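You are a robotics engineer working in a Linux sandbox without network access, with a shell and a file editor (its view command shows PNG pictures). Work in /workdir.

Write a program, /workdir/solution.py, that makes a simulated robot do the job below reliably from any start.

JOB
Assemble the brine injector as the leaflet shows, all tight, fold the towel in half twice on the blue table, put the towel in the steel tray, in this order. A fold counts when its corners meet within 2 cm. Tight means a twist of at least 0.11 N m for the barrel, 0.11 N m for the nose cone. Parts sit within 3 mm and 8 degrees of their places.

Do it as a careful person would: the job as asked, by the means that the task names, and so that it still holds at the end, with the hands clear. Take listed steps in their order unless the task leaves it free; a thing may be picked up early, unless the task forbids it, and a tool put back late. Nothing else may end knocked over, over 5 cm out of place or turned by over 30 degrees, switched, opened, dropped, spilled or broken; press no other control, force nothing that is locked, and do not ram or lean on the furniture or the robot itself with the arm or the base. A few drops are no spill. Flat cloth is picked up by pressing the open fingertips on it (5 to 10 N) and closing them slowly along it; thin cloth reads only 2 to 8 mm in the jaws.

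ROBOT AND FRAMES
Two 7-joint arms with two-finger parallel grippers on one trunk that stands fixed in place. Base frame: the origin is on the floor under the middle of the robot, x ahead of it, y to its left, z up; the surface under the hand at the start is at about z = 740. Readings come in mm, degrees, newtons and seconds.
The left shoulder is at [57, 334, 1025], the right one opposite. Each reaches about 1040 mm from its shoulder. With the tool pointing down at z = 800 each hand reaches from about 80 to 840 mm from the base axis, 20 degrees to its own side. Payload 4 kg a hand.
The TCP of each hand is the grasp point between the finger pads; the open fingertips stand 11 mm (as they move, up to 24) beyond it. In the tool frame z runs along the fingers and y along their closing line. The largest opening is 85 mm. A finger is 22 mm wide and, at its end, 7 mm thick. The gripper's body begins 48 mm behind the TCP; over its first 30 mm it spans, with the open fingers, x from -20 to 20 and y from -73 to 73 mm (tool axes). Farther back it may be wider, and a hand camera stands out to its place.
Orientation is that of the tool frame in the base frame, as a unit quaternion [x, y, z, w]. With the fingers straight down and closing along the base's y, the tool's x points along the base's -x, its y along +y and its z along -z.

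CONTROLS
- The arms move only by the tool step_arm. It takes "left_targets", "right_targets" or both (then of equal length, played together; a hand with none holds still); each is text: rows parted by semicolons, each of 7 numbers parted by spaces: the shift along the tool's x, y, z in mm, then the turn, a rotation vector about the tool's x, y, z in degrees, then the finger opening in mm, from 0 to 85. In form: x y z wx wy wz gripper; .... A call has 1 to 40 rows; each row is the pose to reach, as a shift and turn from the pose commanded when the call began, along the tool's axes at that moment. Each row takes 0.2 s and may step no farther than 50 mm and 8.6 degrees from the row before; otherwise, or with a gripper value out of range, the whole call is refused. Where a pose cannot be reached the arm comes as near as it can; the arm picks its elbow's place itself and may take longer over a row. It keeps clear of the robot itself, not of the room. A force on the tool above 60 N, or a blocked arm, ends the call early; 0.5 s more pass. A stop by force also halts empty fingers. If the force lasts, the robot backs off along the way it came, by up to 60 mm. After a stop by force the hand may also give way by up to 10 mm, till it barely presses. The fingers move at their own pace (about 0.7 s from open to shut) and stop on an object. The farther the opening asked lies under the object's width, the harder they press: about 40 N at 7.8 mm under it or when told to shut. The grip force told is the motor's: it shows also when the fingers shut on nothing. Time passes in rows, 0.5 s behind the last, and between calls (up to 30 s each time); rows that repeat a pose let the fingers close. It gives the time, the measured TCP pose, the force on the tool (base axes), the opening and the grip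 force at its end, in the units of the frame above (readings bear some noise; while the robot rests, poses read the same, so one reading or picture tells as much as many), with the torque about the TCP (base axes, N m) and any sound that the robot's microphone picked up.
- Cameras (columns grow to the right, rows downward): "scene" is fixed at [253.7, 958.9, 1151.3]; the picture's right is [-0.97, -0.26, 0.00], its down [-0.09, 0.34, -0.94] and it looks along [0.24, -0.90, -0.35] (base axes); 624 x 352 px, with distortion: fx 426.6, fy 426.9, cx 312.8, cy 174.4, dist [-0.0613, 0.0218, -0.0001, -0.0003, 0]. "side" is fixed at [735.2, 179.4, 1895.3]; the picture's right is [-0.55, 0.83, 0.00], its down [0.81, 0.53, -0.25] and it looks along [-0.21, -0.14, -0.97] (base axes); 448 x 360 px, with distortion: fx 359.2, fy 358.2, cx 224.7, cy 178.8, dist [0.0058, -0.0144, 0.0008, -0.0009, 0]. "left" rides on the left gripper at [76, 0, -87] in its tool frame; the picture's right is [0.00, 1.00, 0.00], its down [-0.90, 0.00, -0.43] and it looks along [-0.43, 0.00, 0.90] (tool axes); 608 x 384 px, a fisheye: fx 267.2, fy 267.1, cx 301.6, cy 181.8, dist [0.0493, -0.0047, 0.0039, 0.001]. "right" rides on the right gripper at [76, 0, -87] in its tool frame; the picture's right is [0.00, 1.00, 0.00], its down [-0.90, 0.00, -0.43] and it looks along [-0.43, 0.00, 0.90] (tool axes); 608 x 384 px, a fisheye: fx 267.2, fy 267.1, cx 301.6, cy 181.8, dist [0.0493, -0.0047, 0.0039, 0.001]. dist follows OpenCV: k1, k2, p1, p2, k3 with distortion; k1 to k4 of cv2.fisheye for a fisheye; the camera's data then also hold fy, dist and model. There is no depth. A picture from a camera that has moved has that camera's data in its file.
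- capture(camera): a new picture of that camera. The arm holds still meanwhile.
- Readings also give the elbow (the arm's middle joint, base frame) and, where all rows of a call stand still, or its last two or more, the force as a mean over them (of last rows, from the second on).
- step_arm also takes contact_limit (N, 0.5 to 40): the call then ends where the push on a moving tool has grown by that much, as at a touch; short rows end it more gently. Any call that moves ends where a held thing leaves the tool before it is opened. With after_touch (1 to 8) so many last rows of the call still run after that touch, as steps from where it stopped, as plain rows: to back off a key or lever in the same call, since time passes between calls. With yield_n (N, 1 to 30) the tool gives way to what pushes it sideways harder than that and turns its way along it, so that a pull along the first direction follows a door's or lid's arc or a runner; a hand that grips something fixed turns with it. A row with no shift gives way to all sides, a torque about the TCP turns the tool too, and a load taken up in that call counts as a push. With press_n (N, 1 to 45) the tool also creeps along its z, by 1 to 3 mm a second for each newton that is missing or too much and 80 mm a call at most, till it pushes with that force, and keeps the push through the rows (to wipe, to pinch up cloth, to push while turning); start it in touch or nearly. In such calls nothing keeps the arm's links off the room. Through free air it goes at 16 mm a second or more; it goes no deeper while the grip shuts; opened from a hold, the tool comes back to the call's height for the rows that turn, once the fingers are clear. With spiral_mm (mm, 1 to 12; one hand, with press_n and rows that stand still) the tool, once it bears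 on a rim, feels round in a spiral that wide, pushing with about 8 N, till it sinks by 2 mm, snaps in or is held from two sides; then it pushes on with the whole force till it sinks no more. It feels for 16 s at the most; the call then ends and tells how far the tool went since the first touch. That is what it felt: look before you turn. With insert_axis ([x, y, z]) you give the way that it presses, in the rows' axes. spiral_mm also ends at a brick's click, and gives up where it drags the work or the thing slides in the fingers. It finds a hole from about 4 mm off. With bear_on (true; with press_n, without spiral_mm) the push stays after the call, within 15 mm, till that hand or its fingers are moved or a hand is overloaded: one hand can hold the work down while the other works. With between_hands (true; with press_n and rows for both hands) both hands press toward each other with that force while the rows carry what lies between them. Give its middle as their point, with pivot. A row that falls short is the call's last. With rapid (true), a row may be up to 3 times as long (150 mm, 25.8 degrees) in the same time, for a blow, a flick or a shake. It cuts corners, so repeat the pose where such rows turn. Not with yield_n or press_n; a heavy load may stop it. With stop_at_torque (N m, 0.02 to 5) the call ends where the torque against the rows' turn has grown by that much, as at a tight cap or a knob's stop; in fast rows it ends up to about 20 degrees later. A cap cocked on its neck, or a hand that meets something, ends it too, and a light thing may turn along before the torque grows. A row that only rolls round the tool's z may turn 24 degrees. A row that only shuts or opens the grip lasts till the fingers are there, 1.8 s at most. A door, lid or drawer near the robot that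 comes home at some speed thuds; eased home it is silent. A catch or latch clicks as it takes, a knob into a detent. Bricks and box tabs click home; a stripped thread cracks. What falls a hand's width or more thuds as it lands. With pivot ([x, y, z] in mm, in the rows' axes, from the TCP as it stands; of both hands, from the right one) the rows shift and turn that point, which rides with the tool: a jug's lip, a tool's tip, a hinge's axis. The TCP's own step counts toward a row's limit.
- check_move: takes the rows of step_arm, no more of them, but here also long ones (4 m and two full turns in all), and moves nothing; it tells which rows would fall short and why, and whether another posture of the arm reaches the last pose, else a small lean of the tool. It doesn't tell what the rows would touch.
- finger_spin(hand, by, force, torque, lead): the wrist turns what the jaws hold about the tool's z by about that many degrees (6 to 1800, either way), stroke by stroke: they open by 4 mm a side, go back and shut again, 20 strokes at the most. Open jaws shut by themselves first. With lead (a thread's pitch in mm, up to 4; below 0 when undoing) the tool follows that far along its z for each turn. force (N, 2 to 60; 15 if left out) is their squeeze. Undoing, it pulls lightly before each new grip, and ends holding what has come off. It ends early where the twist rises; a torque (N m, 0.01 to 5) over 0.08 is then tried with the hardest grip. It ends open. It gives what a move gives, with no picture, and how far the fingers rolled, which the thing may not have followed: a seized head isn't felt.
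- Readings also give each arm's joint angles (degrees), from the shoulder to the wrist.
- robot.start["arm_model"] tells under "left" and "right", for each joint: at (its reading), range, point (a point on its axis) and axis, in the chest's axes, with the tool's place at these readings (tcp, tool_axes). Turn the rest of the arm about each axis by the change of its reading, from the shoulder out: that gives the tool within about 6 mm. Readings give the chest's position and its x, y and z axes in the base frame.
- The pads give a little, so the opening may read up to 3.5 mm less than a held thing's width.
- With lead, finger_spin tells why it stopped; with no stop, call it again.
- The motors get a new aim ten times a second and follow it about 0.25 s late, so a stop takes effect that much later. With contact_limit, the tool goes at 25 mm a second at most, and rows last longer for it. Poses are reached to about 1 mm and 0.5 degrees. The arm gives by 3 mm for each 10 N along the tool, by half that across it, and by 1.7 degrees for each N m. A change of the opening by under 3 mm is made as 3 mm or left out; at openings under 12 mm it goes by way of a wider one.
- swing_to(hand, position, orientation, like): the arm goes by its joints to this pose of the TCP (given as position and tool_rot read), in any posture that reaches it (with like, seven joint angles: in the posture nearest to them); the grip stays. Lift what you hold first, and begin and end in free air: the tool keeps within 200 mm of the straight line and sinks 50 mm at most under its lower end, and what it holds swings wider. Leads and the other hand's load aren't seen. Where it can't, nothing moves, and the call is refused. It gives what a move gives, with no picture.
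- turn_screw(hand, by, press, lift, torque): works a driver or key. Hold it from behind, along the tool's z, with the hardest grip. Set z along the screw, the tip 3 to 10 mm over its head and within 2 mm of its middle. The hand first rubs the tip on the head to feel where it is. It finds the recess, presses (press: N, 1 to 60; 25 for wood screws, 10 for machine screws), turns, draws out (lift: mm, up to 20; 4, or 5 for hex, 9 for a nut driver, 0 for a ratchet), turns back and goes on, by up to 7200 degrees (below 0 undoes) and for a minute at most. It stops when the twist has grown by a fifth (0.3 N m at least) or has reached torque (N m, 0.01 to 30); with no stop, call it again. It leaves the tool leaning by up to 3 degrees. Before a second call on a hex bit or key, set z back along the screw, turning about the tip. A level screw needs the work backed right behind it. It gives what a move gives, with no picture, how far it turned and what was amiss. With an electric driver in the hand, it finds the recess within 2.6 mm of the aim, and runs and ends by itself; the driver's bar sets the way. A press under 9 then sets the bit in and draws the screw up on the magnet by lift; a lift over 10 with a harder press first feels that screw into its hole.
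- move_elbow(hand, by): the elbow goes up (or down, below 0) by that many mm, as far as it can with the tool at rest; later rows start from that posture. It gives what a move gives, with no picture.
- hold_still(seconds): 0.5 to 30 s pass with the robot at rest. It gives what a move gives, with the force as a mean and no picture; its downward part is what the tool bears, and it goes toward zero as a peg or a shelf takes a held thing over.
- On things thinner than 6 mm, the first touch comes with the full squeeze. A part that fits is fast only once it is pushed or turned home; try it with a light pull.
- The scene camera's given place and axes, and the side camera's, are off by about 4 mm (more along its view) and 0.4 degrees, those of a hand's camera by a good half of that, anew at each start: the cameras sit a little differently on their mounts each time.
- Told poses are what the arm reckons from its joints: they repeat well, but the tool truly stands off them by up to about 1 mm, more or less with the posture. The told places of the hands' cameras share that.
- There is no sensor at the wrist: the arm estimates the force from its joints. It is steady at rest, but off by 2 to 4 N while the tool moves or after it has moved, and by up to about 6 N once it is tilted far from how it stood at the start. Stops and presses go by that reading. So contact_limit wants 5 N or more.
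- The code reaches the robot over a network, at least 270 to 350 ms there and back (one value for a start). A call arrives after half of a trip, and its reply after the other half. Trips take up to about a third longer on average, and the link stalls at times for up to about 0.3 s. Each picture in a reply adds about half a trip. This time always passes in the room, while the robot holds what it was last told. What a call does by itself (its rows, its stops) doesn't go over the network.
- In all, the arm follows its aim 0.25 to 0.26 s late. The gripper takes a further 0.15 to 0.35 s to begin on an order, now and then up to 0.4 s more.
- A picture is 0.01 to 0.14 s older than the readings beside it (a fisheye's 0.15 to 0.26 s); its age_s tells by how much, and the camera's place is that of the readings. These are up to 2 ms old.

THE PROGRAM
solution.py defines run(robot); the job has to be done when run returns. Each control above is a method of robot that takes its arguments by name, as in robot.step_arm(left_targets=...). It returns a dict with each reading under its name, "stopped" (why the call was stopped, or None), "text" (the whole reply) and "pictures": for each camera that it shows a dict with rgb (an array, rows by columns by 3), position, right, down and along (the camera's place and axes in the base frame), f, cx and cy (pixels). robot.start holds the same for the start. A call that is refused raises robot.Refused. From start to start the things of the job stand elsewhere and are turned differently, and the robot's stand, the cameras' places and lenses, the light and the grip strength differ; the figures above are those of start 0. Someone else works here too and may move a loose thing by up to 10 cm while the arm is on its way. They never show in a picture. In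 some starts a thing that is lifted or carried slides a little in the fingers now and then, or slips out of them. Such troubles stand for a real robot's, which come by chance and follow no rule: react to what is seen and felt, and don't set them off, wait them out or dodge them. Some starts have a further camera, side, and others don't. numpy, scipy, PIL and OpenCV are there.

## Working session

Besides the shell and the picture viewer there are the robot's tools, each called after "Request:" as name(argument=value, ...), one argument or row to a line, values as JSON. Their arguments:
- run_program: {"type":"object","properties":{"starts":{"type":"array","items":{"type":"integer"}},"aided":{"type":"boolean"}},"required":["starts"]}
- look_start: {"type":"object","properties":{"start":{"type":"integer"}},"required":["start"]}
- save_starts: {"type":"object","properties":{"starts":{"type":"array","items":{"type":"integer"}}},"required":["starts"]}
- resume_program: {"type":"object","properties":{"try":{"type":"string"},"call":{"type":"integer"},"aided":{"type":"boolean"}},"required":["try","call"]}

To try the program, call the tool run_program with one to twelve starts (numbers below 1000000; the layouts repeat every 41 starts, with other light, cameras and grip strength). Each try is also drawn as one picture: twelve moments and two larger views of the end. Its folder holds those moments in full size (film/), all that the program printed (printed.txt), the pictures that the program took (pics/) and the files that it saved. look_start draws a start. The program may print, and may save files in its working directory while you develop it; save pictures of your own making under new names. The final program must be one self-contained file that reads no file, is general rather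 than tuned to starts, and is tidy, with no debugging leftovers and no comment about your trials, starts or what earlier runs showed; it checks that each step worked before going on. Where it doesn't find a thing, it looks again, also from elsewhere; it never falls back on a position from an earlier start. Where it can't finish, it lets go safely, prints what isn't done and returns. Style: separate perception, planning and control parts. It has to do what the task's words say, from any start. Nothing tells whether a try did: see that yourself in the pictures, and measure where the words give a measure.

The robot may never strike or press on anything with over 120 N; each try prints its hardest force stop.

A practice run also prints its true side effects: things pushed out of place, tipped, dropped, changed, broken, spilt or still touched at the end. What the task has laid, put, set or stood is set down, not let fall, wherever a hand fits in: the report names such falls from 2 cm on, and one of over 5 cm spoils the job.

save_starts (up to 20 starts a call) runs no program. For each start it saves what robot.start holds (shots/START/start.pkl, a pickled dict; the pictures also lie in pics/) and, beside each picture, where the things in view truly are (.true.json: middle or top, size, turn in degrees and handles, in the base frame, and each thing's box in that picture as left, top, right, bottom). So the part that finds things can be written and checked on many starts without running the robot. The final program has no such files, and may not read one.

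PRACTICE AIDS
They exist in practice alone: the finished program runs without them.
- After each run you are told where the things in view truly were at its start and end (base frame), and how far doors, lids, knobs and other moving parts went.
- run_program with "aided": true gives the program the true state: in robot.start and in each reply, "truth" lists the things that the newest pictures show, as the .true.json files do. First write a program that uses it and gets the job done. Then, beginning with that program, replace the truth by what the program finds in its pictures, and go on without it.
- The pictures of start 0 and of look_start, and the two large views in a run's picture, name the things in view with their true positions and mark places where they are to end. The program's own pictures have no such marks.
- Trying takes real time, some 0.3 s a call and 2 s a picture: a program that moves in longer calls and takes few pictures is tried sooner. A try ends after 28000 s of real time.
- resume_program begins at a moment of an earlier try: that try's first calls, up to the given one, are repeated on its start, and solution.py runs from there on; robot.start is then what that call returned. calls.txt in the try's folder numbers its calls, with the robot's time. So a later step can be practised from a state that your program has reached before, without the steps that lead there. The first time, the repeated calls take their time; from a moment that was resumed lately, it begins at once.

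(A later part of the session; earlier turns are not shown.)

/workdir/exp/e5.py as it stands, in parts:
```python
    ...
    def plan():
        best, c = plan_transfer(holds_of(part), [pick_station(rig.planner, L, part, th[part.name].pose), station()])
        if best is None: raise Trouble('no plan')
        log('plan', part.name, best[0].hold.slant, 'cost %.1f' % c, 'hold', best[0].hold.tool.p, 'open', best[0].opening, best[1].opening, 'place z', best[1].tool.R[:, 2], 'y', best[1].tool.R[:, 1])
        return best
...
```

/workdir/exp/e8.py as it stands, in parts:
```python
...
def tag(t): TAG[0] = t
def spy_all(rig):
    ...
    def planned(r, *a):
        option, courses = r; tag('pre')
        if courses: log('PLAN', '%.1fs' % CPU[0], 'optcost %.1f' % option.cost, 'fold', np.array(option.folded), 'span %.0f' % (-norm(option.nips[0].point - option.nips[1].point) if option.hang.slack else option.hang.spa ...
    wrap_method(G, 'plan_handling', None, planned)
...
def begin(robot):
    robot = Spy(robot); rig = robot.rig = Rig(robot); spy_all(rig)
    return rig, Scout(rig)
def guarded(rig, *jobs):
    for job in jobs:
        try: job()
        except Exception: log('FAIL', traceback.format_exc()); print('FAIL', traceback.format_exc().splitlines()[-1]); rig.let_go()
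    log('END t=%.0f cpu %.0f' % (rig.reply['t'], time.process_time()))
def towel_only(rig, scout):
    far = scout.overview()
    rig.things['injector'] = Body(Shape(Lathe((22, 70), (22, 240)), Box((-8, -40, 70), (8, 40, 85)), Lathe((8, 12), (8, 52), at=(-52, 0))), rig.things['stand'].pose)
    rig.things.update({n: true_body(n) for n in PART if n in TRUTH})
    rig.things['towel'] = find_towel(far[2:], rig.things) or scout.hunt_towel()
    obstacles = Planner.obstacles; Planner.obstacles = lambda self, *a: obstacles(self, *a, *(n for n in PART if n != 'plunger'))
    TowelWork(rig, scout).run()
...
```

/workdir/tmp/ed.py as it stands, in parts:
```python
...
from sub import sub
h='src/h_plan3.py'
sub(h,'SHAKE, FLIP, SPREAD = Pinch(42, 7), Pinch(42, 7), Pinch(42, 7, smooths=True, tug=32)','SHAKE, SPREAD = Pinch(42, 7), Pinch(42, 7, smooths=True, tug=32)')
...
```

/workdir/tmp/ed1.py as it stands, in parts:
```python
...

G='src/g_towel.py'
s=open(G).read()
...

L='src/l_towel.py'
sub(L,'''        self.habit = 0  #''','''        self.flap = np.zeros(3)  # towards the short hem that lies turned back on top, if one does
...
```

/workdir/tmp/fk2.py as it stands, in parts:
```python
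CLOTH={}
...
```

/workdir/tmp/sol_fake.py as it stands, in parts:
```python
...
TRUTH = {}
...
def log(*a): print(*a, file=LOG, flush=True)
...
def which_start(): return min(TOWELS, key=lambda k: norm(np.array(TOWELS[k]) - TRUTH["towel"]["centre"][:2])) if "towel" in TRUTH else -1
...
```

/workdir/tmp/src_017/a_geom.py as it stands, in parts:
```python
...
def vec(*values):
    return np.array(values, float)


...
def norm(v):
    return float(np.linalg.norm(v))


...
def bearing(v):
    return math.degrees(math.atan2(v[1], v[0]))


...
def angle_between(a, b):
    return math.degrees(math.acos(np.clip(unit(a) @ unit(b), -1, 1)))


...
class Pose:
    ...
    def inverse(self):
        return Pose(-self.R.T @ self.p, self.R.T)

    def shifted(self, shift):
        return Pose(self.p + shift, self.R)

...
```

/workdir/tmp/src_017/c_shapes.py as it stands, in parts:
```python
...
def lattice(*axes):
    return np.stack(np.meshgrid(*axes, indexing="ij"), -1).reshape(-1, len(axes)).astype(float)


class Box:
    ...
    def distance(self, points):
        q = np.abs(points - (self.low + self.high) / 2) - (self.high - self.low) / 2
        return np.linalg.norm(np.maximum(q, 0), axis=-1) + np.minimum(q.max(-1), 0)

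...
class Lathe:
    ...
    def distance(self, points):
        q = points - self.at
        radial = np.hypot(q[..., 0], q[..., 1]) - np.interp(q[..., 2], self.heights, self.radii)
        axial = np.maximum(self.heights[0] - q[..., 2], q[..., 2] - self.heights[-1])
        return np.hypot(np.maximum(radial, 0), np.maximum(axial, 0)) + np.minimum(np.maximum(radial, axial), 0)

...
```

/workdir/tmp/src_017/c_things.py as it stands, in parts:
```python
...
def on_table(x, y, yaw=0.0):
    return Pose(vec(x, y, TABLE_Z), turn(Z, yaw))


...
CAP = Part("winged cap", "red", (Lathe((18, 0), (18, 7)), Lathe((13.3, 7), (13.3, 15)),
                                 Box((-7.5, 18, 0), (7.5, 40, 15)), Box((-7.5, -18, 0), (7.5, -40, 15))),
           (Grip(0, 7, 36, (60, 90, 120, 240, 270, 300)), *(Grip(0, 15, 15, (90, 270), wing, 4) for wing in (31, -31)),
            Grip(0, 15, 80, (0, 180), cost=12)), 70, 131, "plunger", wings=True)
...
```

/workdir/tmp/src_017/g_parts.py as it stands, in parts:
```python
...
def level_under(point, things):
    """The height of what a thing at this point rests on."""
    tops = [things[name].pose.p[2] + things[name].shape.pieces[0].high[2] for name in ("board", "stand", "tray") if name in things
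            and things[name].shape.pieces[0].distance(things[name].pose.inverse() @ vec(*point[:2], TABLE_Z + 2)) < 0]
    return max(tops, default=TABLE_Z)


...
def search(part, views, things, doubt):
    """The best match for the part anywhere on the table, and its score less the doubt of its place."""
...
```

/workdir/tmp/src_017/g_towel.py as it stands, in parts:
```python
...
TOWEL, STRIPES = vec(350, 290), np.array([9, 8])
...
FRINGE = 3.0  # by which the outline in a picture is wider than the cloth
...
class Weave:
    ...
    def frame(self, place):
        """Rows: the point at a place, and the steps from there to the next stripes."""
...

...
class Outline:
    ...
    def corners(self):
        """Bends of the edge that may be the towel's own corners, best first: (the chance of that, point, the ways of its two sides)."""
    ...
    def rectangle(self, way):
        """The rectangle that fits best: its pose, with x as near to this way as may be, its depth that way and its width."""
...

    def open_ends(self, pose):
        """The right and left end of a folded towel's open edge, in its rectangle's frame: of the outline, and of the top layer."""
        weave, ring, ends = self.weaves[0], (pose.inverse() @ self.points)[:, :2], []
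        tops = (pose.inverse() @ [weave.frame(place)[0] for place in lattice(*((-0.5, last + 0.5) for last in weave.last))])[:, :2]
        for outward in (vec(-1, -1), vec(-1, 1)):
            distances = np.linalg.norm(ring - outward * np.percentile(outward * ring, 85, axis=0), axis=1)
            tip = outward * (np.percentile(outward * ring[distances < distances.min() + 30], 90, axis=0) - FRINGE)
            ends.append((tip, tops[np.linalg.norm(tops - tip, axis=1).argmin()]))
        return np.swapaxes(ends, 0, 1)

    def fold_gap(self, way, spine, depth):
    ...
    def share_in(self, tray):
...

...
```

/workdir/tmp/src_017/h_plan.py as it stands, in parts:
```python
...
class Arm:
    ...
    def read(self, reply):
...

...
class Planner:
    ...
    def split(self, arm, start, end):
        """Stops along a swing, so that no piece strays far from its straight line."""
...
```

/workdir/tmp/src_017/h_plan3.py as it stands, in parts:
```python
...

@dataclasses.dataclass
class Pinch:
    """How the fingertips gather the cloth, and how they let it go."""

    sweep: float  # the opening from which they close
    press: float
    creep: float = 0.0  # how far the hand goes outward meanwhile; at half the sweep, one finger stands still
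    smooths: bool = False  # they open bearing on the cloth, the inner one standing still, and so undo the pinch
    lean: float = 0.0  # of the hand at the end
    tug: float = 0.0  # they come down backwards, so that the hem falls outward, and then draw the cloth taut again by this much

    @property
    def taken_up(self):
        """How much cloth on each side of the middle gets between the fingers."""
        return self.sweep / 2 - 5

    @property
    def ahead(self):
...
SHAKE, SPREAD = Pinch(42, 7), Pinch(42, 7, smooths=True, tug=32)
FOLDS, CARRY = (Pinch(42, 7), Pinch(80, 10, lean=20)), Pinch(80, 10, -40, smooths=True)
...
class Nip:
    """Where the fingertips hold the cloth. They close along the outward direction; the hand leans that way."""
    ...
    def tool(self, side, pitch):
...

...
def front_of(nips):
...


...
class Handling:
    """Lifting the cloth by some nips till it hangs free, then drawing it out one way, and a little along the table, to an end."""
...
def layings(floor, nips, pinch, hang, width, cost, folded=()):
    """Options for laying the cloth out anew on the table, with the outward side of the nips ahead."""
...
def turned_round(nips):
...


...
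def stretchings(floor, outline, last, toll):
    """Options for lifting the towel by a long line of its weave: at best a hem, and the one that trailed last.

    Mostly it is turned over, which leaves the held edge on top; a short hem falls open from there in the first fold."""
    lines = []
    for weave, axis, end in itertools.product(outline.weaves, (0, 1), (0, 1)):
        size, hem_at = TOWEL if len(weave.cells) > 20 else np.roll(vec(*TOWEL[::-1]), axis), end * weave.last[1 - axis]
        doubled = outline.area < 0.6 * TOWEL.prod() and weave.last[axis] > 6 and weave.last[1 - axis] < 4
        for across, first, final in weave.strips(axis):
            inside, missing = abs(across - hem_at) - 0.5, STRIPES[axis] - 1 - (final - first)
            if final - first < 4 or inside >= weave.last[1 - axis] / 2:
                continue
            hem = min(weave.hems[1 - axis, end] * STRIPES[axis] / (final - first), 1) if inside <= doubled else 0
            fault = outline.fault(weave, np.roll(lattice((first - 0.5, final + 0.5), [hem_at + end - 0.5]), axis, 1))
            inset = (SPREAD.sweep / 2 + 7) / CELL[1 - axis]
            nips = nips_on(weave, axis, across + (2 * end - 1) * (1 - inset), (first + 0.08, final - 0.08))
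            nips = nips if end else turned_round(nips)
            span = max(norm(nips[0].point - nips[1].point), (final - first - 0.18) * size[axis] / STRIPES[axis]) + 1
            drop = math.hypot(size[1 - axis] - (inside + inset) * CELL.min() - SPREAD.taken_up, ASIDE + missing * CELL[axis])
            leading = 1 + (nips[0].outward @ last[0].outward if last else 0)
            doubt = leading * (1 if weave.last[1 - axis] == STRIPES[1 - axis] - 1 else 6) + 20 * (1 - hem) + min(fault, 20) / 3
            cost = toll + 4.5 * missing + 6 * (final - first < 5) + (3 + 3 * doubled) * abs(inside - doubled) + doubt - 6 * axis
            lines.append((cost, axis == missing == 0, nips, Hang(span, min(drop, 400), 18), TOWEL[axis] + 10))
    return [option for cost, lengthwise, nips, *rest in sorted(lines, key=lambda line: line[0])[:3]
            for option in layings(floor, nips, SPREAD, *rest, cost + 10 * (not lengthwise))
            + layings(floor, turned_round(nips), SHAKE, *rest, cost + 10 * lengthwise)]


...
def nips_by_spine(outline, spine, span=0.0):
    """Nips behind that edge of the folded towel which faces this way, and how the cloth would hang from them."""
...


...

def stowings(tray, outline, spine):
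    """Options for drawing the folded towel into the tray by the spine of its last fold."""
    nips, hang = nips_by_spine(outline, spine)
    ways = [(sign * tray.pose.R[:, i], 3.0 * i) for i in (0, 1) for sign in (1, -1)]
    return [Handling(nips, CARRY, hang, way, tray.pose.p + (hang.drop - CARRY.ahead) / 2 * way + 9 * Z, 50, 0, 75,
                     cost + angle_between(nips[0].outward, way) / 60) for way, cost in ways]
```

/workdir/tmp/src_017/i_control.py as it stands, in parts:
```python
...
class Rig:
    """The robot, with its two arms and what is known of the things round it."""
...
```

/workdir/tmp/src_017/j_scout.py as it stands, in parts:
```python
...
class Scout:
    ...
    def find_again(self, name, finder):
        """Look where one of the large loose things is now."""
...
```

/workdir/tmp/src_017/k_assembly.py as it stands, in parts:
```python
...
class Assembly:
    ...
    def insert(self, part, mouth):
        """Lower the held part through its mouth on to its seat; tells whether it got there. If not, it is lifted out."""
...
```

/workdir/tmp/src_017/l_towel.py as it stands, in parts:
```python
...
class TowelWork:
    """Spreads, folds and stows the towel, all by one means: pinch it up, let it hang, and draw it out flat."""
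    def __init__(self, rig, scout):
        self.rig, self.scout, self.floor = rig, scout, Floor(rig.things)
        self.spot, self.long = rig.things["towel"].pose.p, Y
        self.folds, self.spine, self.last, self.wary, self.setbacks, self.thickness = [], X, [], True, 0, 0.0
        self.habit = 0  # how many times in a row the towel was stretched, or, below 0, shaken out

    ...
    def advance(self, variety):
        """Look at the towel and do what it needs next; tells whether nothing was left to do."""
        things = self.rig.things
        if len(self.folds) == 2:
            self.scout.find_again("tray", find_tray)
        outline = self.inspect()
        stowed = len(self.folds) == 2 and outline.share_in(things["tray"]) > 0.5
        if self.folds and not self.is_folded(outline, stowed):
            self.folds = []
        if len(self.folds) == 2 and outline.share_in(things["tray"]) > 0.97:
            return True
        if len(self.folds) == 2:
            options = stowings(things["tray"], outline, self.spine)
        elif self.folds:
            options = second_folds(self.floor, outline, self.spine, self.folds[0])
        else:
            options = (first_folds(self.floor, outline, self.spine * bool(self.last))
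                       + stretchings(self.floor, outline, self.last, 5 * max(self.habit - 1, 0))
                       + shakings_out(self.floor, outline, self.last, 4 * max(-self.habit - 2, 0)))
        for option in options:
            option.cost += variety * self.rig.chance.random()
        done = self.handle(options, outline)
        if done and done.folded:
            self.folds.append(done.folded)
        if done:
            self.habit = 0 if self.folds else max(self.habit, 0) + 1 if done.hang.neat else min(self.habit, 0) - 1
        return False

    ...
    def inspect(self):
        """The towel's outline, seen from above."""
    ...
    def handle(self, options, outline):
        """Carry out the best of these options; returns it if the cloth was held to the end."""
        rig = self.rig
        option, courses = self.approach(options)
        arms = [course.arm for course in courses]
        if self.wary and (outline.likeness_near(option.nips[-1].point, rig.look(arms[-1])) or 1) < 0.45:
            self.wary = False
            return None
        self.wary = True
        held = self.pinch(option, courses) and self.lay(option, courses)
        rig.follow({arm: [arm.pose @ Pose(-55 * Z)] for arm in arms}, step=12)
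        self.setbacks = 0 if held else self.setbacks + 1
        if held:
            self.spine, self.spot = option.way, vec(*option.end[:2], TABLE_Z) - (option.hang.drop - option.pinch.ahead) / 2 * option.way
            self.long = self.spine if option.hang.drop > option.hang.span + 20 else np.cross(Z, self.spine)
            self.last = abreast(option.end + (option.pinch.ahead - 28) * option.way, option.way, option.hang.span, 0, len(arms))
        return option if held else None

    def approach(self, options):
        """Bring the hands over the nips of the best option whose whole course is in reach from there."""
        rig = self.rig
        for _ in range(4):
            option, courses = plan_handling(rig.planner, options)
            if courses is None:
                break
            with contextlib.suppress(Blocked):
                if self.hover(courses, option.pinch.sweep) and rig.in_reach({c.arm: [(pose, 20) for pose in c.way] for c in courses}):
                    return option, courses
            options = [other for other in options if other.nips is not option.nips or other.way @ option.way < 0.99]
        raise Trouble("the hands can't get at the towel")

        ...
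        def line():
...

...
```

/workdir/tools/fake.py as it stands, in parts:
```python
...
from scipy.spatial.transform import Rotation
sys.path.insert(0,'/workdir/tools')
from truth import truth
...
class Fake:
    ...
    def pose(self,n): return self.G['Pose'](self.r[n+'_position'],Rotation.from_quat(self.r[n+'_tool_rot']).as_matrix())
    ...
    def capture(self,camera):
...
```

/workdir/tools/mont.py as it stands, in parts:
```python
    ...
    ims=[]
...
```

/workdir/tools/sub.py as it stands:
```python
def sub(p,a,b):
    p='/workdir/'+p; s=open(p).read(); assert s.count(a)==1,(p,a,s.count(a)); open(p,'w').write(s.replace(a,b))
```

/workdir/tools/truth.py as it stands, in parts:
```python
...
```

```bash
cd /workdir; python - <<'E'
import sys; sys.path.insert(0,'tools')
from sub import sub
sub('src/h_plan3.py','''@dataclasses.dataclass
class Course:''','''@dataclasses.dataclass
class Pat:
    """Sliding the fingers sideways along the floor, against the layers that stand out at an edge of the folded towel."""

    nips: list
    way: np.ndarray
    stroke: float
    cost: float
    pinch = Pinch(14, 0)

    def stages(self, height=6.0):
        steps = (0, 70), (0, height), (self.stroke, height), (self.stroke - 6, height)
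        return [[self.nips[0].shifted(along * self.way + up * Z)] for along, up in steps]


@dataclasses.dataclass
class Course:''')
sub('src/h_plan3.py','''def stowings(tray, outline, spine):
    """Options for drawing the folded towel into the tray by the spine of its last fold."""
    nips, hang = nips_by_spine(outline, spine)
    ways = [(sign * tray.pose.R[:, i], 3.0 * i) for i in (0, 1) for sign in (1, -1)]
    return [Handling(nips, CARRY, hang, way, tray.pose.p + (hang.drop - CARRY.ahead) / 2 * way + 9 * Z, 50, 0, 75,
                     cost + angle_between(nips[0].outward, way) / 60) for way, cost in ways]''','''def stowings(tray, outline, spine, side):
    """Options for drawing the folded towel into the tray by the spine of its last fold, at best with room left round its corners."""
    nips, hang = nips_by_spine(outline, spine)
    ways = [(sign * tray.pose.R[:, axis], 15 * side * axis, 12 * (1 - axis)) for axis in (0, 1) for sign in (1, -1)]
    return [Handling(nips, CARRY, hang, way, tray.pose.p + aside * np.cross(way, Z) + 9 * Z, 50, 0, 75,
                     cost + angle_between(nips[0].outward, way) / 60) for way, aside, cost in ways]


def pattings(things, tip, way, along, depth):
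    """Options for pushing a corner of the folded towel in by some depth; its edge runs on along another way."""
    tip = vec(*tip[:2], level_under(tip, things))
    return [Pat([Nip(tip + inside * along - (11 + margin) * way, along)], way, margin + depth, (8 - margin) / 2 + inside / 4)
            for margin, inside in itertools.product((8, 4, 0, -5, -10), (9, 16))]''')
sub('src/g_towel.py','''    def open_ends(self, pose):
        """The right and left end of a folded towel's open edge, in its rectangle's frame: of the outline, and of the top layer."""
        weave, ring, ends = self.weaves[0], (pose.inverse() @ self.points)[:, :2], []
        tops = (pose.inverse() @ [weave.frame(place)[0] for place in lattice(*((-0.5, last + 0.5) for last in weave.last))])[:, :2]
        for outward in (vec(-1, -1), vec(-1, 1)):
            distances = np.linalg.norm(ring - outward * np.percentile(outward * ring, 85, axis=0), axis=1)
            tip = outward * (np.percentile(outward * ring[distances < distances.min() + 30], 90, axis=0) - FRINGE)
            ends.append((tip, tops[np.linalg.norm(tops - tip, axis=1).argmin()]))
        return np.swapaxes(ends, 0, 1)
''','''    def tip(self, pose, side):
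        """How far a folded towel reaches at the left (1) or right (-1) end of its open edge, in its rectangle's frame."""
        ring = (pose.inverse() @ self.points)[:, :2] * (-1, side)
        distances = np.linalg.norm(ring - np.percentile(ring, 85, axis=0), axis=1)
        return (np.percentile(ring[distances < distances.min() + 30], 90, axis=0) - FRINGE) * (-1, side)

    def open_ends(self, pose):
        """The right and left end of that edge: of the outline, and of the top layer."""
        weave, tips = self.weaves[0], np.array([self.tip(pose, side) for side in (-1, 1)])
        tops = (pose.inverse() @ [weave.frame(place)[0] for place in lattice(*((-0.5, last + 0.5) for last in weave.last))])[:, :2]
        return np.array([tips, tops[spatial.distance.cdist(tips, tops).argmin(1)]])
''')
sub('src/l_towel.py','stowings(things["tray"], outline, self.spine)','stowings(things["tray"], outline, self.spine, self.side)')
sub('src/l_towel.py','''        self.habit = 0  #''','''        self.side = 1  # whether the four corners lie to the left (1) or right (-1) of the way that the spine faces
        self.habit = 0  #''')
sub('src/l_towel.py','''        if held:
            self.spine, self.spot''','''        if held:
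            self.side = np.sign(np.cross(self.spine, front_of(option.nips))[2]) if option.folded else self.side
            self.spine, self.spot''')
sub('src/l_towel.py','''    def approach(self, options):''','''    def pat(self, options):
        """Carry out the best of these options for patting an edge."""
        option, (course,) = self.approach(options)
        low, *later = (nips[0].tool(*course.stance) for nips in option.stages(0)[1:])
        self.rig.line(course.arm, low.shifted(10 * Z), step=20, rest=0)
        self.rig.line(course.arm, low, low, *later, step=5, rest=0)
        self.rig.line(course.arm, course.poses[-1], step=20)

    def approach(self, options):''')
E
cat exp/which.py | head -20; grep -n "def lattice" -A5 src/a_geom.py
```

```text
TOWELS = {0: [558, -160], 1: [441, -77], 2: [525, -96], 3: [508, -124], 4: [514, -7], 5: [469, -171], 6: [629, -112], 7: [587, 17], 8: [558, -32], 9: [654, -173], 10: [586, -155], 11: [508, -136], 12: [354, -110], 13: [429, -192], 14: [529, -79], 15: [514, -150], 16: [489, -43], 17: [616, -53], 18: [565, -27], 19: [556, 18], 20: [570, -230], 21: [587, 26], 22: [564, -115], 23: [586, -26], 24: [429, -35], 25: [523, -40], 26: [619, -87], 27: [555, -135], 28: [601, -41], 29: [627, -79], 30: [490, -103], 31: [479, -34], 32: [568, -129], 33: [473, -88], 34: [471, -139], 35: [548, -78], 36: [526, -14], 37: [518, 9], 38: [522, -133], 39: [470, -129], 40: [559, -154]}
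def which_start(): return min(TOWELS, key=lambda k: norm(np.array(TOWELS[k]) - TRUTH["towel"]["centre"][:2])) if "towel" in TRUTH else -1
```

```bash
cd /workdir; python - <<'E'
import re,ast,numpy as np
for s in (2,22,32,40,7,38,18,63,48,79,12):
    L=open(f'runs/017_start{s}/log.txt').read().split('\n'); f=None
    for i,l in enumerate(L):
        if l.startswith('LOOK'): f=l.split()[3]; before=np.array(ast.literal_eval(re.search(r'own (\[\[.*?\]\])',l)[1]))
        if l.startswith('PLAN'): plan=l
        if l.startswith('HANG') and f=='1' and 'fold [175' in plan:
            c=np.array(ast.literal_eval(re.search(r'own (\[\[.*?\]\])',l)[1])); front=np.radians(float(re.search(r'front (\S+)',plan)[1])); nips=np.array(ast.literal_eval(plan.split('nips ')[1]))
            F=np.array([np.cos(front),np.sin(front)]); x=(before[:,:2]-nips.mean(0))@F
            z=[float(v) for v in re.findall(r'[lr] \[ *\S+ +\S+ +(\S+?) *\] F',L[i-2])]
            print(s,'len',x.round(),'z0',before[:,2],'hang z',c[:,2],'len+z',(np.abs(x)+c[:,2]).round(),'tip',np.round(np.array(z)-740-24.4), 'along',((c[:,:2]-c[:,:2].mean(0))@F).round())
E
```

```text
2 len [ 152.  153. -144. -140.] z0 [1 2 6 1] hang z [ 3 26 39  1] len+z [155. 179. 183. 141.] tip [147. 145.] along [ 60. -13. -20. -27.]
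22 len [ 159.  137. -146. -139.] z0 [3 2 3 2] hang z [ 8 30 42 40] len+z [167. 167. 188. 179.] tip [143. 141.] along [ 10.   5. -12.  -4.]
32 len [ 148.  145. -149. -147.] z0 [2 1 1 3] hang z [28 27 14 33] len+z [176. 172. 163. 180.] tip [143. 142.] along [ 14.  10.   6. -30.]
40 len [-148. -136.  156.  145.] z0 [11  1  3  9] hang z [35 30 11 27] len+z [183. 166. 167. 172.] tip [144. 141.] along [-24.  -2.  12.  14.]
7 len [-146. -142.  149.  152.] z0 [10  1  1  3] hang z [49 39 12 26] len+z [195. 181. 161. 178.] tip [141. 143.] along [-23.  -1.  10.  13.]
38 len [-146. -140.  152.  152.] z0 [1 3 3 1] hang z [38 44 28 23] len+z [184. 184. 180. 176.] tip [147. 144.] along [  5. -11.   4.   1.]
18 len [-144. -140.  154.  152.] z0 [9 7 1 2] hang z [51 43 10 25] len+z [196. 184. 164. 178.] tip [143. 142.] along [-26.  -6.  10.  20.]
63 len [ 156.  152. -144. -138.] z0 [ 3  5 10  7] hang z [12 26 48 46] len+z [168. 178. 192. 184.] tip [145. 142.] along [ 13.  18. -19. -12.]
48 len [ 150.  150. -147. -144.] z0 [8 6 1 3] hang z [26 27 24 32] len+z [176. 177. 171. 176.] tip [141. 144.] along [ 14.  11.  -8. -16.]
79 len [ 148.  151. -146. -143.] z0 [21  1  3  5] hang z [32 23 26 39] len+z [180. 174. 172. 182.] tip [147. 144.] along [ 24.   2. -12. -14.]
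12 len [-150. -142.  150.  146.] z0 [6 5 1 1] hang z [30 43 41 36] len+z [180. 184. 190. 182.] tip [141. 144.] along [-16. -10.  19.   6.]
```

```bash
cd /workdir; python - <<'E'
import sys; sys.path.insert(0,'tools')
from sub import sub
sub('src/h_plan3.py','''    return [option for cost, lengthwise, nips, *rest in sorted(lines, key=lambda line: line[0])[:3]
            for option in layings(floor, nips, SPREAD, *rest, cost + 10 * (not lengthwise))
            + layings(floor, turned_round(nips), SHAKE, *rest, cost + 10 * lengthwise)]''','''    idle = 25 if outline.area > 0.9 * TOWEL.prod() else 10
    return [option for cost, lengthwise, nips, *rest in sorted(lines, key=lambda line: line[0])[:4]
            for option in layings(floor, nips, SPREAD, *rest, cost + 10 * (not lengthwise))
            + layings(floor, turned_round(nips), SHAKE, *rest, cost + idle * lengthwise)]''')
E
cat > exp/e14.py <<'E'
class TimeUp(BaseException): pass
def cap_time(rig, limit):
    old = Rig.call
    def call(self, *a, **k):
        if self.reply['t'] > limit: raise TimeUp()
        return old(self, *a, **k)
    Rig.call = call
def true_gap(n):
    c = np.array(TRUTH['towel']['own_corners'], float); g = sorted(norm((a - b)[:2]) for a, b in itertools.combinations(c, 2))
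    return g[1] if n == 1 else g[-1]
_is_folded = TowelWork.is_folded
def is_folded(self, outline, stowed):
    r = _is_folded(self, outline, stowed); g = true_gap(len(self.folds))
    log('PRINT fold', len(self.folds), 'stowed' * bool(stowed), 'seen', r, 'true %.0f' % g, 'in %.2f' % outline.share_in(self.rig.things['tray']))
    return g < (35, 70)[len(self.folds) - 1]
TowelWork.is_folded = is_folded
def square(self, outline, depths):
    pose, deep, wide = outline.rectangle(self.spine); tip = pose @ vec(*outline.tip(pose, self.side), 0)
    ways = [pose.R[:, 0], -self.side * pose.R[:, 1]]; tip0 = tip
    def note(what):
        c = np.array(TRUTH['towel']['own_corners'], float)
        log('SQ', what, 't=%.0f' % self.rig.reply['t'], 'gap %.0f' % true_gap(2), ' '.join('(%3.0f %3.0f %2.0f)' % ((p - tip0) @ ways[0], (p - tip0) @ ways[1], p[2] - 740) for p in c),
            'mid %.0f %.0f' % tuple((np.array(TRUTH['towel']['centre']) - tip0) @ w for w in ways), 'top', TRUTH['towel']['top_z'] - 740, 'tray', TRUTH['tray'].get('top') or TRUTH['tray'].get('centre'))
    note('before %s rect %.0f %.0f' % ('tray' if outline.share_in(self.rig.things['tray']) > 0.5 else 'table', deep, wide))
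    for depth in depths:
        try:
            self.pat(pattings(self.rig.things, tip, *ways[::1 if tip is tip0 else -1], depth))
            tag('patted'); self.rig.robot.capture(camera='scene'); note('pat %.0f' % depth)
        except Trouble as t: log('PRINT pat failed', t)
        tip = tip + (depth - 5) * ways[0]
def advance(self, variety, _advance=TowelWork.advance):
    things = self.rig.things
    if len(self.folds) < 2:
        self.rounds = 0; self.first = True
        return _advance(self, variety)
    if self.rounds == 0 and self.first: self.scout.find_again('tray', find_tray)
    outline = self.inspect(); stowed = outline.share_in(things['tray']) > 0.5
    if not self.is_folded(outline, stowed): self.folds = []; return False
    if self.rounds < 3 and (true_gap(2) > 14 or self.rounds == 0 and (self.first or stowed)):
        deep = outline.rectangle(self.spine)[1]
        square(self, outline, ((22 if stowed else np.clip(deep - 133, 12, 40), 15), (30, 25), (40, 32))[self.rounds]); self.rounds += 1
        return False
    if stowed:
        print('stowed at %.0f, gap %.0f' % (self.rig.reply['t'], true_gap(2))); self.first = False
        nips, hang = nips_by_spine(outline, self.spine)
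        options = layings(self.floor, nips, CARRY, hang, 200, 0)
        for o in options: o.clearance = 75
    else: options = stowings(things['tray'], outline, self.spine, self.side)
    if self.handle(options, outline): self.rounds = 0
    return False
TowelWork.advance = advance
def run(robot):
    global HANG
    rig, scout = begin(robot); s = which_start(); FOLDS[1].press = {7: 18, 18: 26, 12: 10, 38: 18, 22: 26, 40: 10}.get(s, 18); log('START', s, time.time()); log('VARIANT', FOLDS[1].press)
    try:
        HANG = True; cap_time(rig, CAP)
        guarded(rig, lambda: towel_only(rig, scout))
    except TimeUp:
        log('TIMEUP'); print('time up')
CAP_S = 540
E
sed -i 's/cap_time(rig, CAP)/cap_time(rig, CAP_S)/' exp/e14.py
python - <<'E'
import sys; sys.path.insert(0,'/workdir/tools')
from sub import sub
sub('/workdir/exp/e8.py',"        if courses: log('PLAN',","        if courses and isinstance(option, Pat): log('PAT', 'cost %.1f stroke %.0f' % (option.cost, option.stroke), [(c.arm.name, c.stance) for c in courses])\n        elif courses: log('PLAN',")
E
cat > tmp/fk5.py <<'E'
exec(open('/workdir/exp/e14.py').read())
CAP_S = 330
def true_gap(n): return 10
_h3 = TowelWork.handle
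def handle(self, options, outline):
    r = _h3(self, options, outline)
    if r and r.pinch is CARRY: CLOTH.update(pose=on_table(*self.spot[:2], bearing(self.spine)))
    return r
TowelWork.handle = handle
E
sed -i 's/    if r and len(self.folds) == 2: CLOTH.update.*/    pass/' tmp/fk3.py
time tools/dry.sh tmp/fk5.py 5 22 2 7 | grep -v "^FAKE: out"; grep -h "PLAN\|PAT\|SQ\|PRINT" tmp/fake/7/log.txt | cut -c1-220
```

```text
stowed at 227, gap 10
stowed at 320, gap 10
time up
22 sim 330 cpu 17.2 rss 212 swings 0 {'PRINT fold 2  seen True true 10 in 0.00', 'PRINT stowed at 227, gap 10', "AttributeError: 'Pat' object has no attribute 'folded'", 'PRINT stowed at 320, gap 10', 'PRINT fold 2 stowed seen True true 10 in 1.00', 'PRINT time up', 'PRINT fold 1  seen True true 10 in 0.00'}
stowed at 253, gap 10
time up
5 sim 331 cpu 18.1 rss 207 swings 0 {"AttributeError: 'Pat' object has no attribute 'folded'", 'PRINT fold 2  seen True true 10 in 0.00', 'PRINT time up', 'PRINT stowed at 253, gap 10', 'PRINT fold 2 stowed seen True true 10 in 1.00', 'PRINT fold 1  seen True true 10 in 0.00'}
stowed at 227, gap 10
stowed at 318, gap 10
time up
7 sim 330 cpu 19.3 rss 212 swings 0 {'PRINT stowed at 318, gap 10', "AttributeError: 'Pat' object has no attribute 'folded'", 'PRINT fold 1  seen True true 10 in 0.00', 'PRINT stowed at 227, gap 10', 'PRINT fold 2  seen True true 10 in 0.00', 'PRINT fold 2 stowed seen True true 10 in 1.00', 'PRINT time up'}
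stowed at 228, gap 10
stowed at 320, gap 10
time up
2 sim 331 cpu 26.0 rss 194 swings 0 {'PRINT fold 1  seen True true 10 in 0.00', 'PRINT stowed at 320, gap 10', 'PRINT time up', 'PRINT fold 2  seen True true 10 in 0.00', 'PRINT stowed at 228, gap 10', "AttributeError: 'Pat' object has no attribute 'folded'", 'PRINT fold 2 stowed seen True true 10 in 1.00'}
PLAN 0.1s optcost 54.3 fold [] span 0 drop 390 lean 0 - front 78 way 90 [('right', 1.3, [511.0, 115.0, 766.0], 14)] nips [[517.0, 114.0]]
PLAN 0.4s optcost 6.2 fold [] span 213 drop 313 lean 0 - front 90 way 0 [('right', 1.4, [638.0, -68.0, 766.0], 14), ('left', 0.7, [420.0, -68.0, 764.0], 0)] nips [[632.0, -68.0], [420.0, -68.0]]
PLAN 0.4s optcost -24.3 fold [290. 175.] span 254 drop 159 lean 30 - front -180 way 180 [('left', 0.2, [566.0, 159.0, 764.0], 0), ('right', 0.4, [566.0, -95.0, 764.0], 0)] nips [[566.0, 159.0], [566.0, -95.0]]
PRINT fold 1  seen True true 10 in 0.00
PLAN 1.2s optcost 0.5 fold [175. 145.] span 139 drop 110 lean 30 - front 90 way 90 [('left', 0.9, [590.0, 38.0, 764.0], 0), ('right', 1.2, [445.0, 38.0, 766.0], 14)] nips [[590.0, 38.0], [451.0, 38.0]]
PRINT fold 2  seen True true 10 in 0.00
SQ before table rect 148 180 t=141 gap 10 ( 99  23  3) (-23 -46 11) ( 15  85 66) (132 144  4) mid 39 38 top 66.0 tray [563.0, -287.0, 744.0]
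    if courses: log('PLAN', '%.1fs' % CPU[0], 'optcost %.1f' % option.cost, 'fold', np.array(option.folded), 'span %.0f' % (-norm(option.nips[0].point - option.nips[1].point) if option.hang.slack else option.hang.span), 
SQ pat 15 t=150 gap 10 ( 99  23  3) (-23 -46 11) ( 15  85 66) (132 144  4) mid 39 38 top 66.0 tray [563.0, -287.0, 744.0]
    if courses: log('PLAN', '%.1fs' % CPU[0], 'optcost %.1f' % option.cost, 'fold', np.array(option.folded), 'span %.0f' % (-norm(option.nips[0].point - option.nips[1].point) if option.hang.slack else option.hang.span), 
SQ pat 15 t=160 gap 10 ( 99  23  3) (-23 -46 11) ( 15  85 66) (132 144  4) mid 39 38 top 66.0 tray [563.0, -287.0, 744.0]
PRINT fold 2  seen True true 10 in 0.00
PLAN 0.1s optcost 1.1 fold [] span 0 drop 62 lean 0 CARRY front 90 way 155 [('right', 2.5, [537.0, 76.0, 764.0], 0)] nips [[537.0, 76.0]]
PRINT fold 2 stowed seen True true 10 in 1.00
SQ before tray rect 148 179 t=203 gap 10 (178 -274  3) ( 64 -193 11) (199 -172 66) (301 -251  4) mid 166 -213 top 66.0 tray [563.0, -287.0, 744.0]
    if courses: log('PLAN', '%.1fs' % CPU[0], 'optcost %.1f' % option.cost, 'fold', np.array(option.folded), 'span %.0f' % (-norm(option.nips[0].point - option.nips[1].point) if option.hang.slack else option.hang.span), 
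SQ pat 22 t=214 gap 10 (178 -274  3) ( 64 -193 11) (199 -172 66) (301 -251  4) mid 166 -213 top 66.0 tray [563.0, -287.0, 744.0]
    if courses: log('PLAN', '%.1fs' % CPU[0], 'optcost %.1f' % option.cost, 'fold', np.array(option.folded), 'span %.0f' % (-norm(option.nips[0].point - option.nips[1].point) if option.hang.slack else option.hang.span), 
SQ pat 15 t=225 gap 10 (178 -274  3) ( 64 -193 11) (199 -172 66) (301 -251  4) mid 166 -213 top 66.0 tray [563.0, -287.0, 744.0]
PRINT fold 2 stowed seen True true 10 in 1.00
PRINT stowed at 227, gap 10
PLAN 0.2s optcost 0.9 fold [] span 0 drop 60 lean 30 CARRY front 155 way 180 [('right', 3.0, [521.0, -285.0, 774.0], 0)] nips [[521.0, -285.0]]
PRINT fold 2  seen True true 10 in 0.00
PLAN 0.1s optcost 0.4 fold [] span 0 drop 61 lean 0 CARRY front 180 way 155 [('right', 2.1, [500.0, 31.0, 764.0], 0)] nips [[500.0, 31.0]]
PRINT fold 2 stowed seen True true 10 in 1.00
SQ before tray rect 148 179 t=295 gap 10 (178 -274  3) ( 63 -193 11) (198 -172 66) (301 -252  4) mid 166 -213 top 66.0 tray [563.0, -287.0, 744.0]
    if courses: log('PLAN', '%.1fs' % CPU[0], 'optcost %.1f' % option.cost, 'fold', np.array(option.folded), 'span %.0f' % (-norm(option.nips[0].point - option.nips[1].point) if option.hang.slack else option.hang.span), 
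SQ pat 22 t=305 gap 10 (178 -274  3) ( 63 -193 11) (198 -172 66) (301 -252  4) mid 166 -213 top 66.0 tray [563.0, -287.0, 744.0]
    if courses: log('PLAN', '%.1fs' % CPU[0], 'optcost %.1f' % option.cost, 'fold', np.array(option.folded), 'span %.0f' % (-norm(option.nips[0].point - option.nips[1].point) if option.hang.slack else option.hang.span), 
SQ pat 15 t=316 gap 10 (178 -274  3) ( 63 -193 11) (198 -172 66) (301 -252  4) mid 166 -213 top 66.0 tray [563.0, -287.0, 744.0]
PRINT fold 2 stowed seen True true 10 in 1.00
PRINT stowed at 318, gap 10
PLAN 0.2s optcost 0.9 fold [] span 0 drop 61 lean 30 CARRY front 155 way 180 [('right', 2.9, [520.0, -285.0, 774.0], 0)] nips [[520.0, -285.0]]
PRINT time upTraceback (most recent call last):
  File "<stdin>", line 3, in <module>
  File "/workdir/tools/sub.py", line 2, in sub
    p='/workdir/'+p; s=open(p).read(); assert s.count(a)==1,(p,a,s.count(a)); open(p,'w').write(s.replace(a,b))
                       ~~~~^^^
FileNotFoundError: [Errno 2] No such file or directory: '/workdir//workdir/exp/e8.py'

real	0m44.345s
user	1m18.923s
sys	0m1.259s
```

```bash
cd /workdir; python - <<'E'
import sys; sys.path.insert(0,'/workdir/tools')
from sub import sub
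sub('exp/e8.py',"        if courses: log('PLAN',","        if courses and isinstance(option, Pat): log('PAT', 'cost %.1f stroke %.0f' % (option.cost, option.stroke), [(c.arm.name, c.stance) for c in courses])\n        elif courses: log('PLAN',")
E
cat tmp/op.py; cat tools/common.py
```

```text
import sys; sys.path.insert(0,'tools')
from common import *
import re,ast
run,s=map(int,sys.argv[1].split(':'))
rig,_=start_views(s,run); floor=None; last=[]; f=None; out=[]
for l in open('runs/%03d_start%d/log.txt'%(run,s)):
    m=re.search(r'(v\d+_\w+_inspect\d.pkl)',l)
    if m: f='runs/%03d_start%d/'%(run,s)+m[1]
    if l.startswith('PLAN'): way=heading(float(re.search(r'way (\S+)',l)[1]))
    if l.startswith('DRAW 5 True'): pend=True
    m=re.match(r'  #\d+ step_arm t=\S+ (.*?)(\{| rows)',l)
    if m and locals().get('pend'):
        pend=False; last=[Nip(vec(float(x),float(y),740),way) for x,y in re.findall(r'[lr] \[ *(\S+) +(\S+) ',m[1])]
    if not l.startswith('LOOK') or 'folds 0' not in l: continue
    v=loadv(f)
    if 'towel' not in v.truth: continue
    t=v.truth['towel']; rig.things.update({k:b for k,b in things_of(v).items() if k not in PART})
    rig.things['injector']=Body(Shape(Lathe((22,70),(22,240))),rig.things['stand'].pose)
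    for a in rig.arms: a.read(v.state)
    floor=floor or Floor(rig.things); o=Outline(v,rig.things,vec(*t['centre'][:2],740)); rig.things['towel']=o.body(45)
    t0=time.time(); groups=first_folds(floor,o,last[0].outward if last else np.zeros(3)),stretchings(floor,o,last,0),shakings_out(floor,o,last,0); t1=time.time()
    opt,c=plan_handling(rig.planner,sum(groups,[])); C=np.array(t['own_corners'])
    def mn(g): return '%.0f'%min([x.cost for x in g],default=99)
    out.append(' '.join(map(str,(s,re.search(r't=\d+',l)[0],'a%.2f'%(o.area/101500),'fold',mn(groups[0]),'hem',mn(groups[1]),'pair',mn([x for x in groups[2] if x.hang.slack]),'one',mn([x for x in groups[2] if not x.hang.slack]),'->',
      *(opt and ('%.0f'%opt.cost,'fold%d'%opt.folded[0] if opt.folded else 'pair' if opt.hang.slack else ('hem' if opt.pinch is SPREAD else 'over')+'%d'%opt.hang.span if opt.hang.span else 'one','front %.0f way %.0f lean %d'%(bearing(front_of(opt.nips)),bearing(opt.way),opt.lean),*['%s%d'%('ABCD'[np.linalg.norm((C-n.point)[:,:2],axis=1).argmin()],np.linalg.norm((C-n.point)[:,:2],axis=1).min()) for n in opt.nips],[round(k.cost) for k in c],'tail %.0f'%floor.inland(opt.end-opt.hang.drop*opt.way)) or ['NONE']),'cpu %.0f'%(time.time()-t0)))))
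print('\n'.join(out))
import sys,glob,pickle,json,os,time
sys.path.insert(0,'/workdir/src'); sys.path.insert(0,'/workdir/tools')
for _f in sorted(glob.glob('/workdir/src/*.py')): exec(compile(open(_f).read(),_f,'exec'))
from mont import mont
from truth import truth,starts
np.set_printoptions(precision=2,suppress=True,linewidth=170)
I=Pose(np.zeros(3))
def tool(v,n): return Pose(v.state[n+'_position'],Rotation.from_quat(v.state[n+'_tool_rot']).as_matrix())
def loadv(f,mount=None):
    d=pickle.load(open(f,'rb')); cam=os.path.basename(f).split('_')[1]
    v=View(d['pic'],d.get('table',{}).get(cam)); v.state=d['state']; v.data=d; v.file=f; v.cam=cam; v.told=v.pose
    v.truth={{'steel tray':'tray'}.get(t['name'],t['name']):t for t in d.get('truth') or []}
    if mount is None and 'mounts' in d: mount=Pose(*d['mounts'][cam])
    if mount is not None: v.pose=v.pose@mount
    v.hiding=[Body(hand_shape(v.state[n+'_gripper_width']),tool(v,n)) for n in('left','right')]
    return v
def files(run,s,tag='*',cam='*'): return sorted(glob.glob('/workdir/runs/%03d_start%d/v*_%s_%s.pkl'%(run,s,cam,tag.replace(' ','-'))))
def runstarts(run): return sorted(int(d.split('start')[1]) for d in glob.glob('/workdir/runs/%03d_start*'%run))
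def start_views(s,run=None):
    st=pickle.load(open(f'/workdir/shots/{s}/start.pkl' if run is None else '/workdir/runs/%03d_start%d/start.pkl'%(run,s),'rb'))
    class Rb: start=st
    rig=Rig(Rb)
    return rig,[rig.view(a,st['pictures'][a.name]) for a in rig.arms]
def rectify(v,origin,ax,ay,w,h,s):
    gx,gy=np.meshgrid(np.arange(int(w*s))/s,np.arange(int(h*s))/s)
    P=origin+gx[...,None]*ax+gy[...,None]*ay
    uv=v.project(P).astype(np.float32)
    return cv2.remap(v.rgb,uv[...,0],uv[...,1],cv2.INTER_LANCZOS4)
def save(f,rgb): cv2.imwrite(f,np.ascontiguousarray(rgb[:,:,::-1]))
def grid(im,s,x0,y0,step=20):
    im=np.ascontiguousarray(im)
    for x in range(int(np.ceil(x0/step))*step,int(x0+im.shape[1]/s),step):
        cv2.line(im,(int((x-x0)*s),0),(int((x-x0)*s),im.shape[0]),(0,255,0),1); cv2.putText(im,str(x),(int((x-x0)*s)+2,10),0,0.4,(255,255,0))
    for y in range(int(np.ceil(y0/step))*step,int(y0+im.shape[0]/s),step):
        cv2.line(im,(0,int((y-y0)*s)),(im.shape[1],int((y-y0)*s)),(0,255,0),1); cv2.putText(im,str(y),(2,int((y-y0)*s)-2),0,0.4,(255,255,0))
    return im
def gam(im,g=0.6): return (255*(im/255.)**g).astype(np.uint8)
def label(im,t,y=12):
    im=np.ascontiguousarray(im); cv2.putText(im,str(t),(2,y),0,0.45,(0,0,0),3); cv2.putText(im,str(t),(2,y),0,0.45,(0,255,255),1); return im
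def crop(v,p,half,size,g=0.75):
    """BGR crop round a 3D point, half = mm"""
    c=v.project(p); h=half*v.focal[0]/norm(p-v.pose.p)
    gx,gy=np.meshgrid(*[np.linspace(-h,h,size)]*2)
    return np.ascontiguousarray(gam(cv2.remap(v.rgb,np.float32(gx+c[0]),np.float32(gy+c[1]),cv2.INTER_CUBIC),g)[:,:,::-1])
def draw(v,bodies,p,half,size,g=0.75):
    im=crop(v,p,half,size,g); c=v.project(p); h=half*v.focal[0]/norm(p-v.pose.p)
    for b in bodies:
        pts,_,_=outline(b.shape,b.pose,v.pose.p,(),half/25)
        for q in (v.project(pts)-c+h)*(size-1)/(2*h):
            x,y=q.round().astype(int)
            if 0<=x<size and 0<=y<size: im[y:y+2,x:x+2]=(0,255,0)
    return im
def overlay(s,scale=4,pad=14,size=None):
    pts=s.project(s.body.pose@s.local)
    if len(pts)==0: return np.zeros((50,50,3),np.uint8)
    lo=np.maximum(pts.min(0)-pad,0).astype(int); hi=(pts.max(0)+pad).astype(int)
    crop=gam(s.view.rgb,0.75)[lo[1]:hi[1],lo[0]:hi[0],::-1]
    if size: scale=size/max(crop.shape[:2])
    im=cv2.resize(crop,None,fx=scale,fy=scale,interpolation=cv2.INTER_CUBIC)
    for p,e,t in zip(pts,s.edges,s.trust):
        q=((p-lo+0.5)*scale-0.5).round().astype(int); cv2.circle(im,tuple(map(int,q)),1,(0,0,255),-1)
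        if t>0.3: q=((e-lo+0.5)*scale-0.5).round().astype(int); cv2.circle(im,tuple(map(int,q)),1,(0,255,0),-1)
    return im
def tune(build,d,free,reach=(4,3,2,1.5,1.5),verbose=True):
    """build(d) -> list of lists of sightings. Coordinate search on dims."""
    d=np.array(d,float)
    def cost(dd,r):
        num=den=0
        for S in build(dd):
            fit(S,(r,r))
            for s in S:
                e=s.linearise()[0]; num+=(s.trust*np.exp(-0.5*(e/(0.45*r))**2)).sum(); den+=len(e)
        return -num/den
    for r in reach:
        h=0.17*r
        for i in free:
            e=np.zeros(len(d)); e[i]=h
            a,b,c=cost(d-e,r),cost(d,r),cost(d+e,r)
            cur=a-2*b+c
            st=np.clip(0.5*(a-c)/cur,-1.5,1.5) if cur>1e-5 else (np.sign(a-c) if abs(a-c)>1e-3 else 0)
            d=d+st*e
        if verbose: print(r,d,round(cost(d,r),3),flush=True)
    return d
def true_body(t):
    shape=PART[t['name']].shape
    R=turn(Z,t['yaw']+(90 if t['name'] in('plunger','winged cap') else 0))@turn(Y,t['tilt'])
    p=resting(PART[t['name']],t['centre'],R,max(740,t['foot_top_z'][0])); q=Pose(np.array(t['centre'])-R@shape.middle,R)
    return PART[t['name']].at(p if abs(p.p[2]-q.p[2])<1.1 else q)
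PART={p.name:p for p in PARTS}
def true_scene(s):
    T=truth(s); t=np.array(T['blue table']['top']); th={'table':TABLE}
    th['table top']=Body(TABLE_TOP,Pose(t)); th['stand']=Body(STAND,Pose(t+[-50,245,0]))
    if 'drying board' in T: b=T['drying board']; th['board']=Body(BOARD,on_table(*b['centre'][:2],b['yaw']+90))
    if 'tray' in T: b=T['tray']; th['tray']=Body(TRAY,on_table(*b['top'][:2],b['yaw']))
    if 'leaflet' in T:
        l=T['leaflet']; R=turn(Z,wrap(l['yaw']+90,180)); th['leaflet']=Body(LEAFLET,Pose(vec(*l['centre'][:2],740)-R@vec(96,0,0),R@LEAFLET_LEAN))
        th["leaflet's foot"]=Body(LEAFLET_FOOT,Pose(th['leaflet'].pose.p,R))
    for n in PART:
        if n in T: th[n]=true_body(T[n])
    return th
def show_outline(o,c,half=200,size=390,truth=None):
    s=size/(2*half); im=np.ascontiguousarray(gam(rectify(o.view,vec(c[0]+half,c[1]+half,742),-Y,-X,2*half,2*half,s),0.8)[:size,:size,::-1])
    q=lambda p:(int((c[1]+half-p[1])*s),int((c[0]+half-p[0])*s))
    for i in range(0,len(o.points),3): cv2.circle(im,q(o.points[i]),1,(255,0,0) if o.free[i] else (0,0,0),-1)
    for w,col in zip(o.weaves,((0,200,0),(255,0,255),(0,200,255))):
        for p in w.points: cv2.circle(im,q(p),3,col,-1)
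    if o.weaves:
        w=o.weaves[0]; f=w.frame(vec(0,0)); cv2.line(im,q(f[0]),q(f[0]+2*f[1]),(0,0,0),2); cv2.circle(im,q(f[0]),5,(0,0,0),2)
        label(im,'%dx%d c%d h%s'%(*w.last+1,len(w.cells),' '.join('%.1f'%h for h in w.hems.ravel())),size-6)
    for k in truth or []: cv2.drawMarker(im,q(k),(0,0,0),0,8); cv2.putText(im,'%d'%(k[2]-740),(q(k)[0]+4,q(k)[1]-3),0,0.4,(0,0,0))
    return im
def sheet(ims,cols,f='tmp/a.png'):
    ims=list(ims); ims+=[np.zeros_like(ims[0])]*(-len(ims)%cols); cv2.imwrite('/workdir/'+f,np.vstack([np.hstack(ims[i:i+cols]) for i in range(0,len(ims),cols)]))
SHAPES={'table top':TABLE_TOP,'stand':STAND,'board':BOARD,'tray':TRAY,'leaflet':LEAFLET,"leaflet's foot":LEAFLET_FOOT,'pegs':BOARD_PEGS}
def things_of(v): return {'table':TABLE,**{k:Body(SHAPES[k],Pose(*p)) for k,p in v.data['things'].items() if k in SHAPES}}
```

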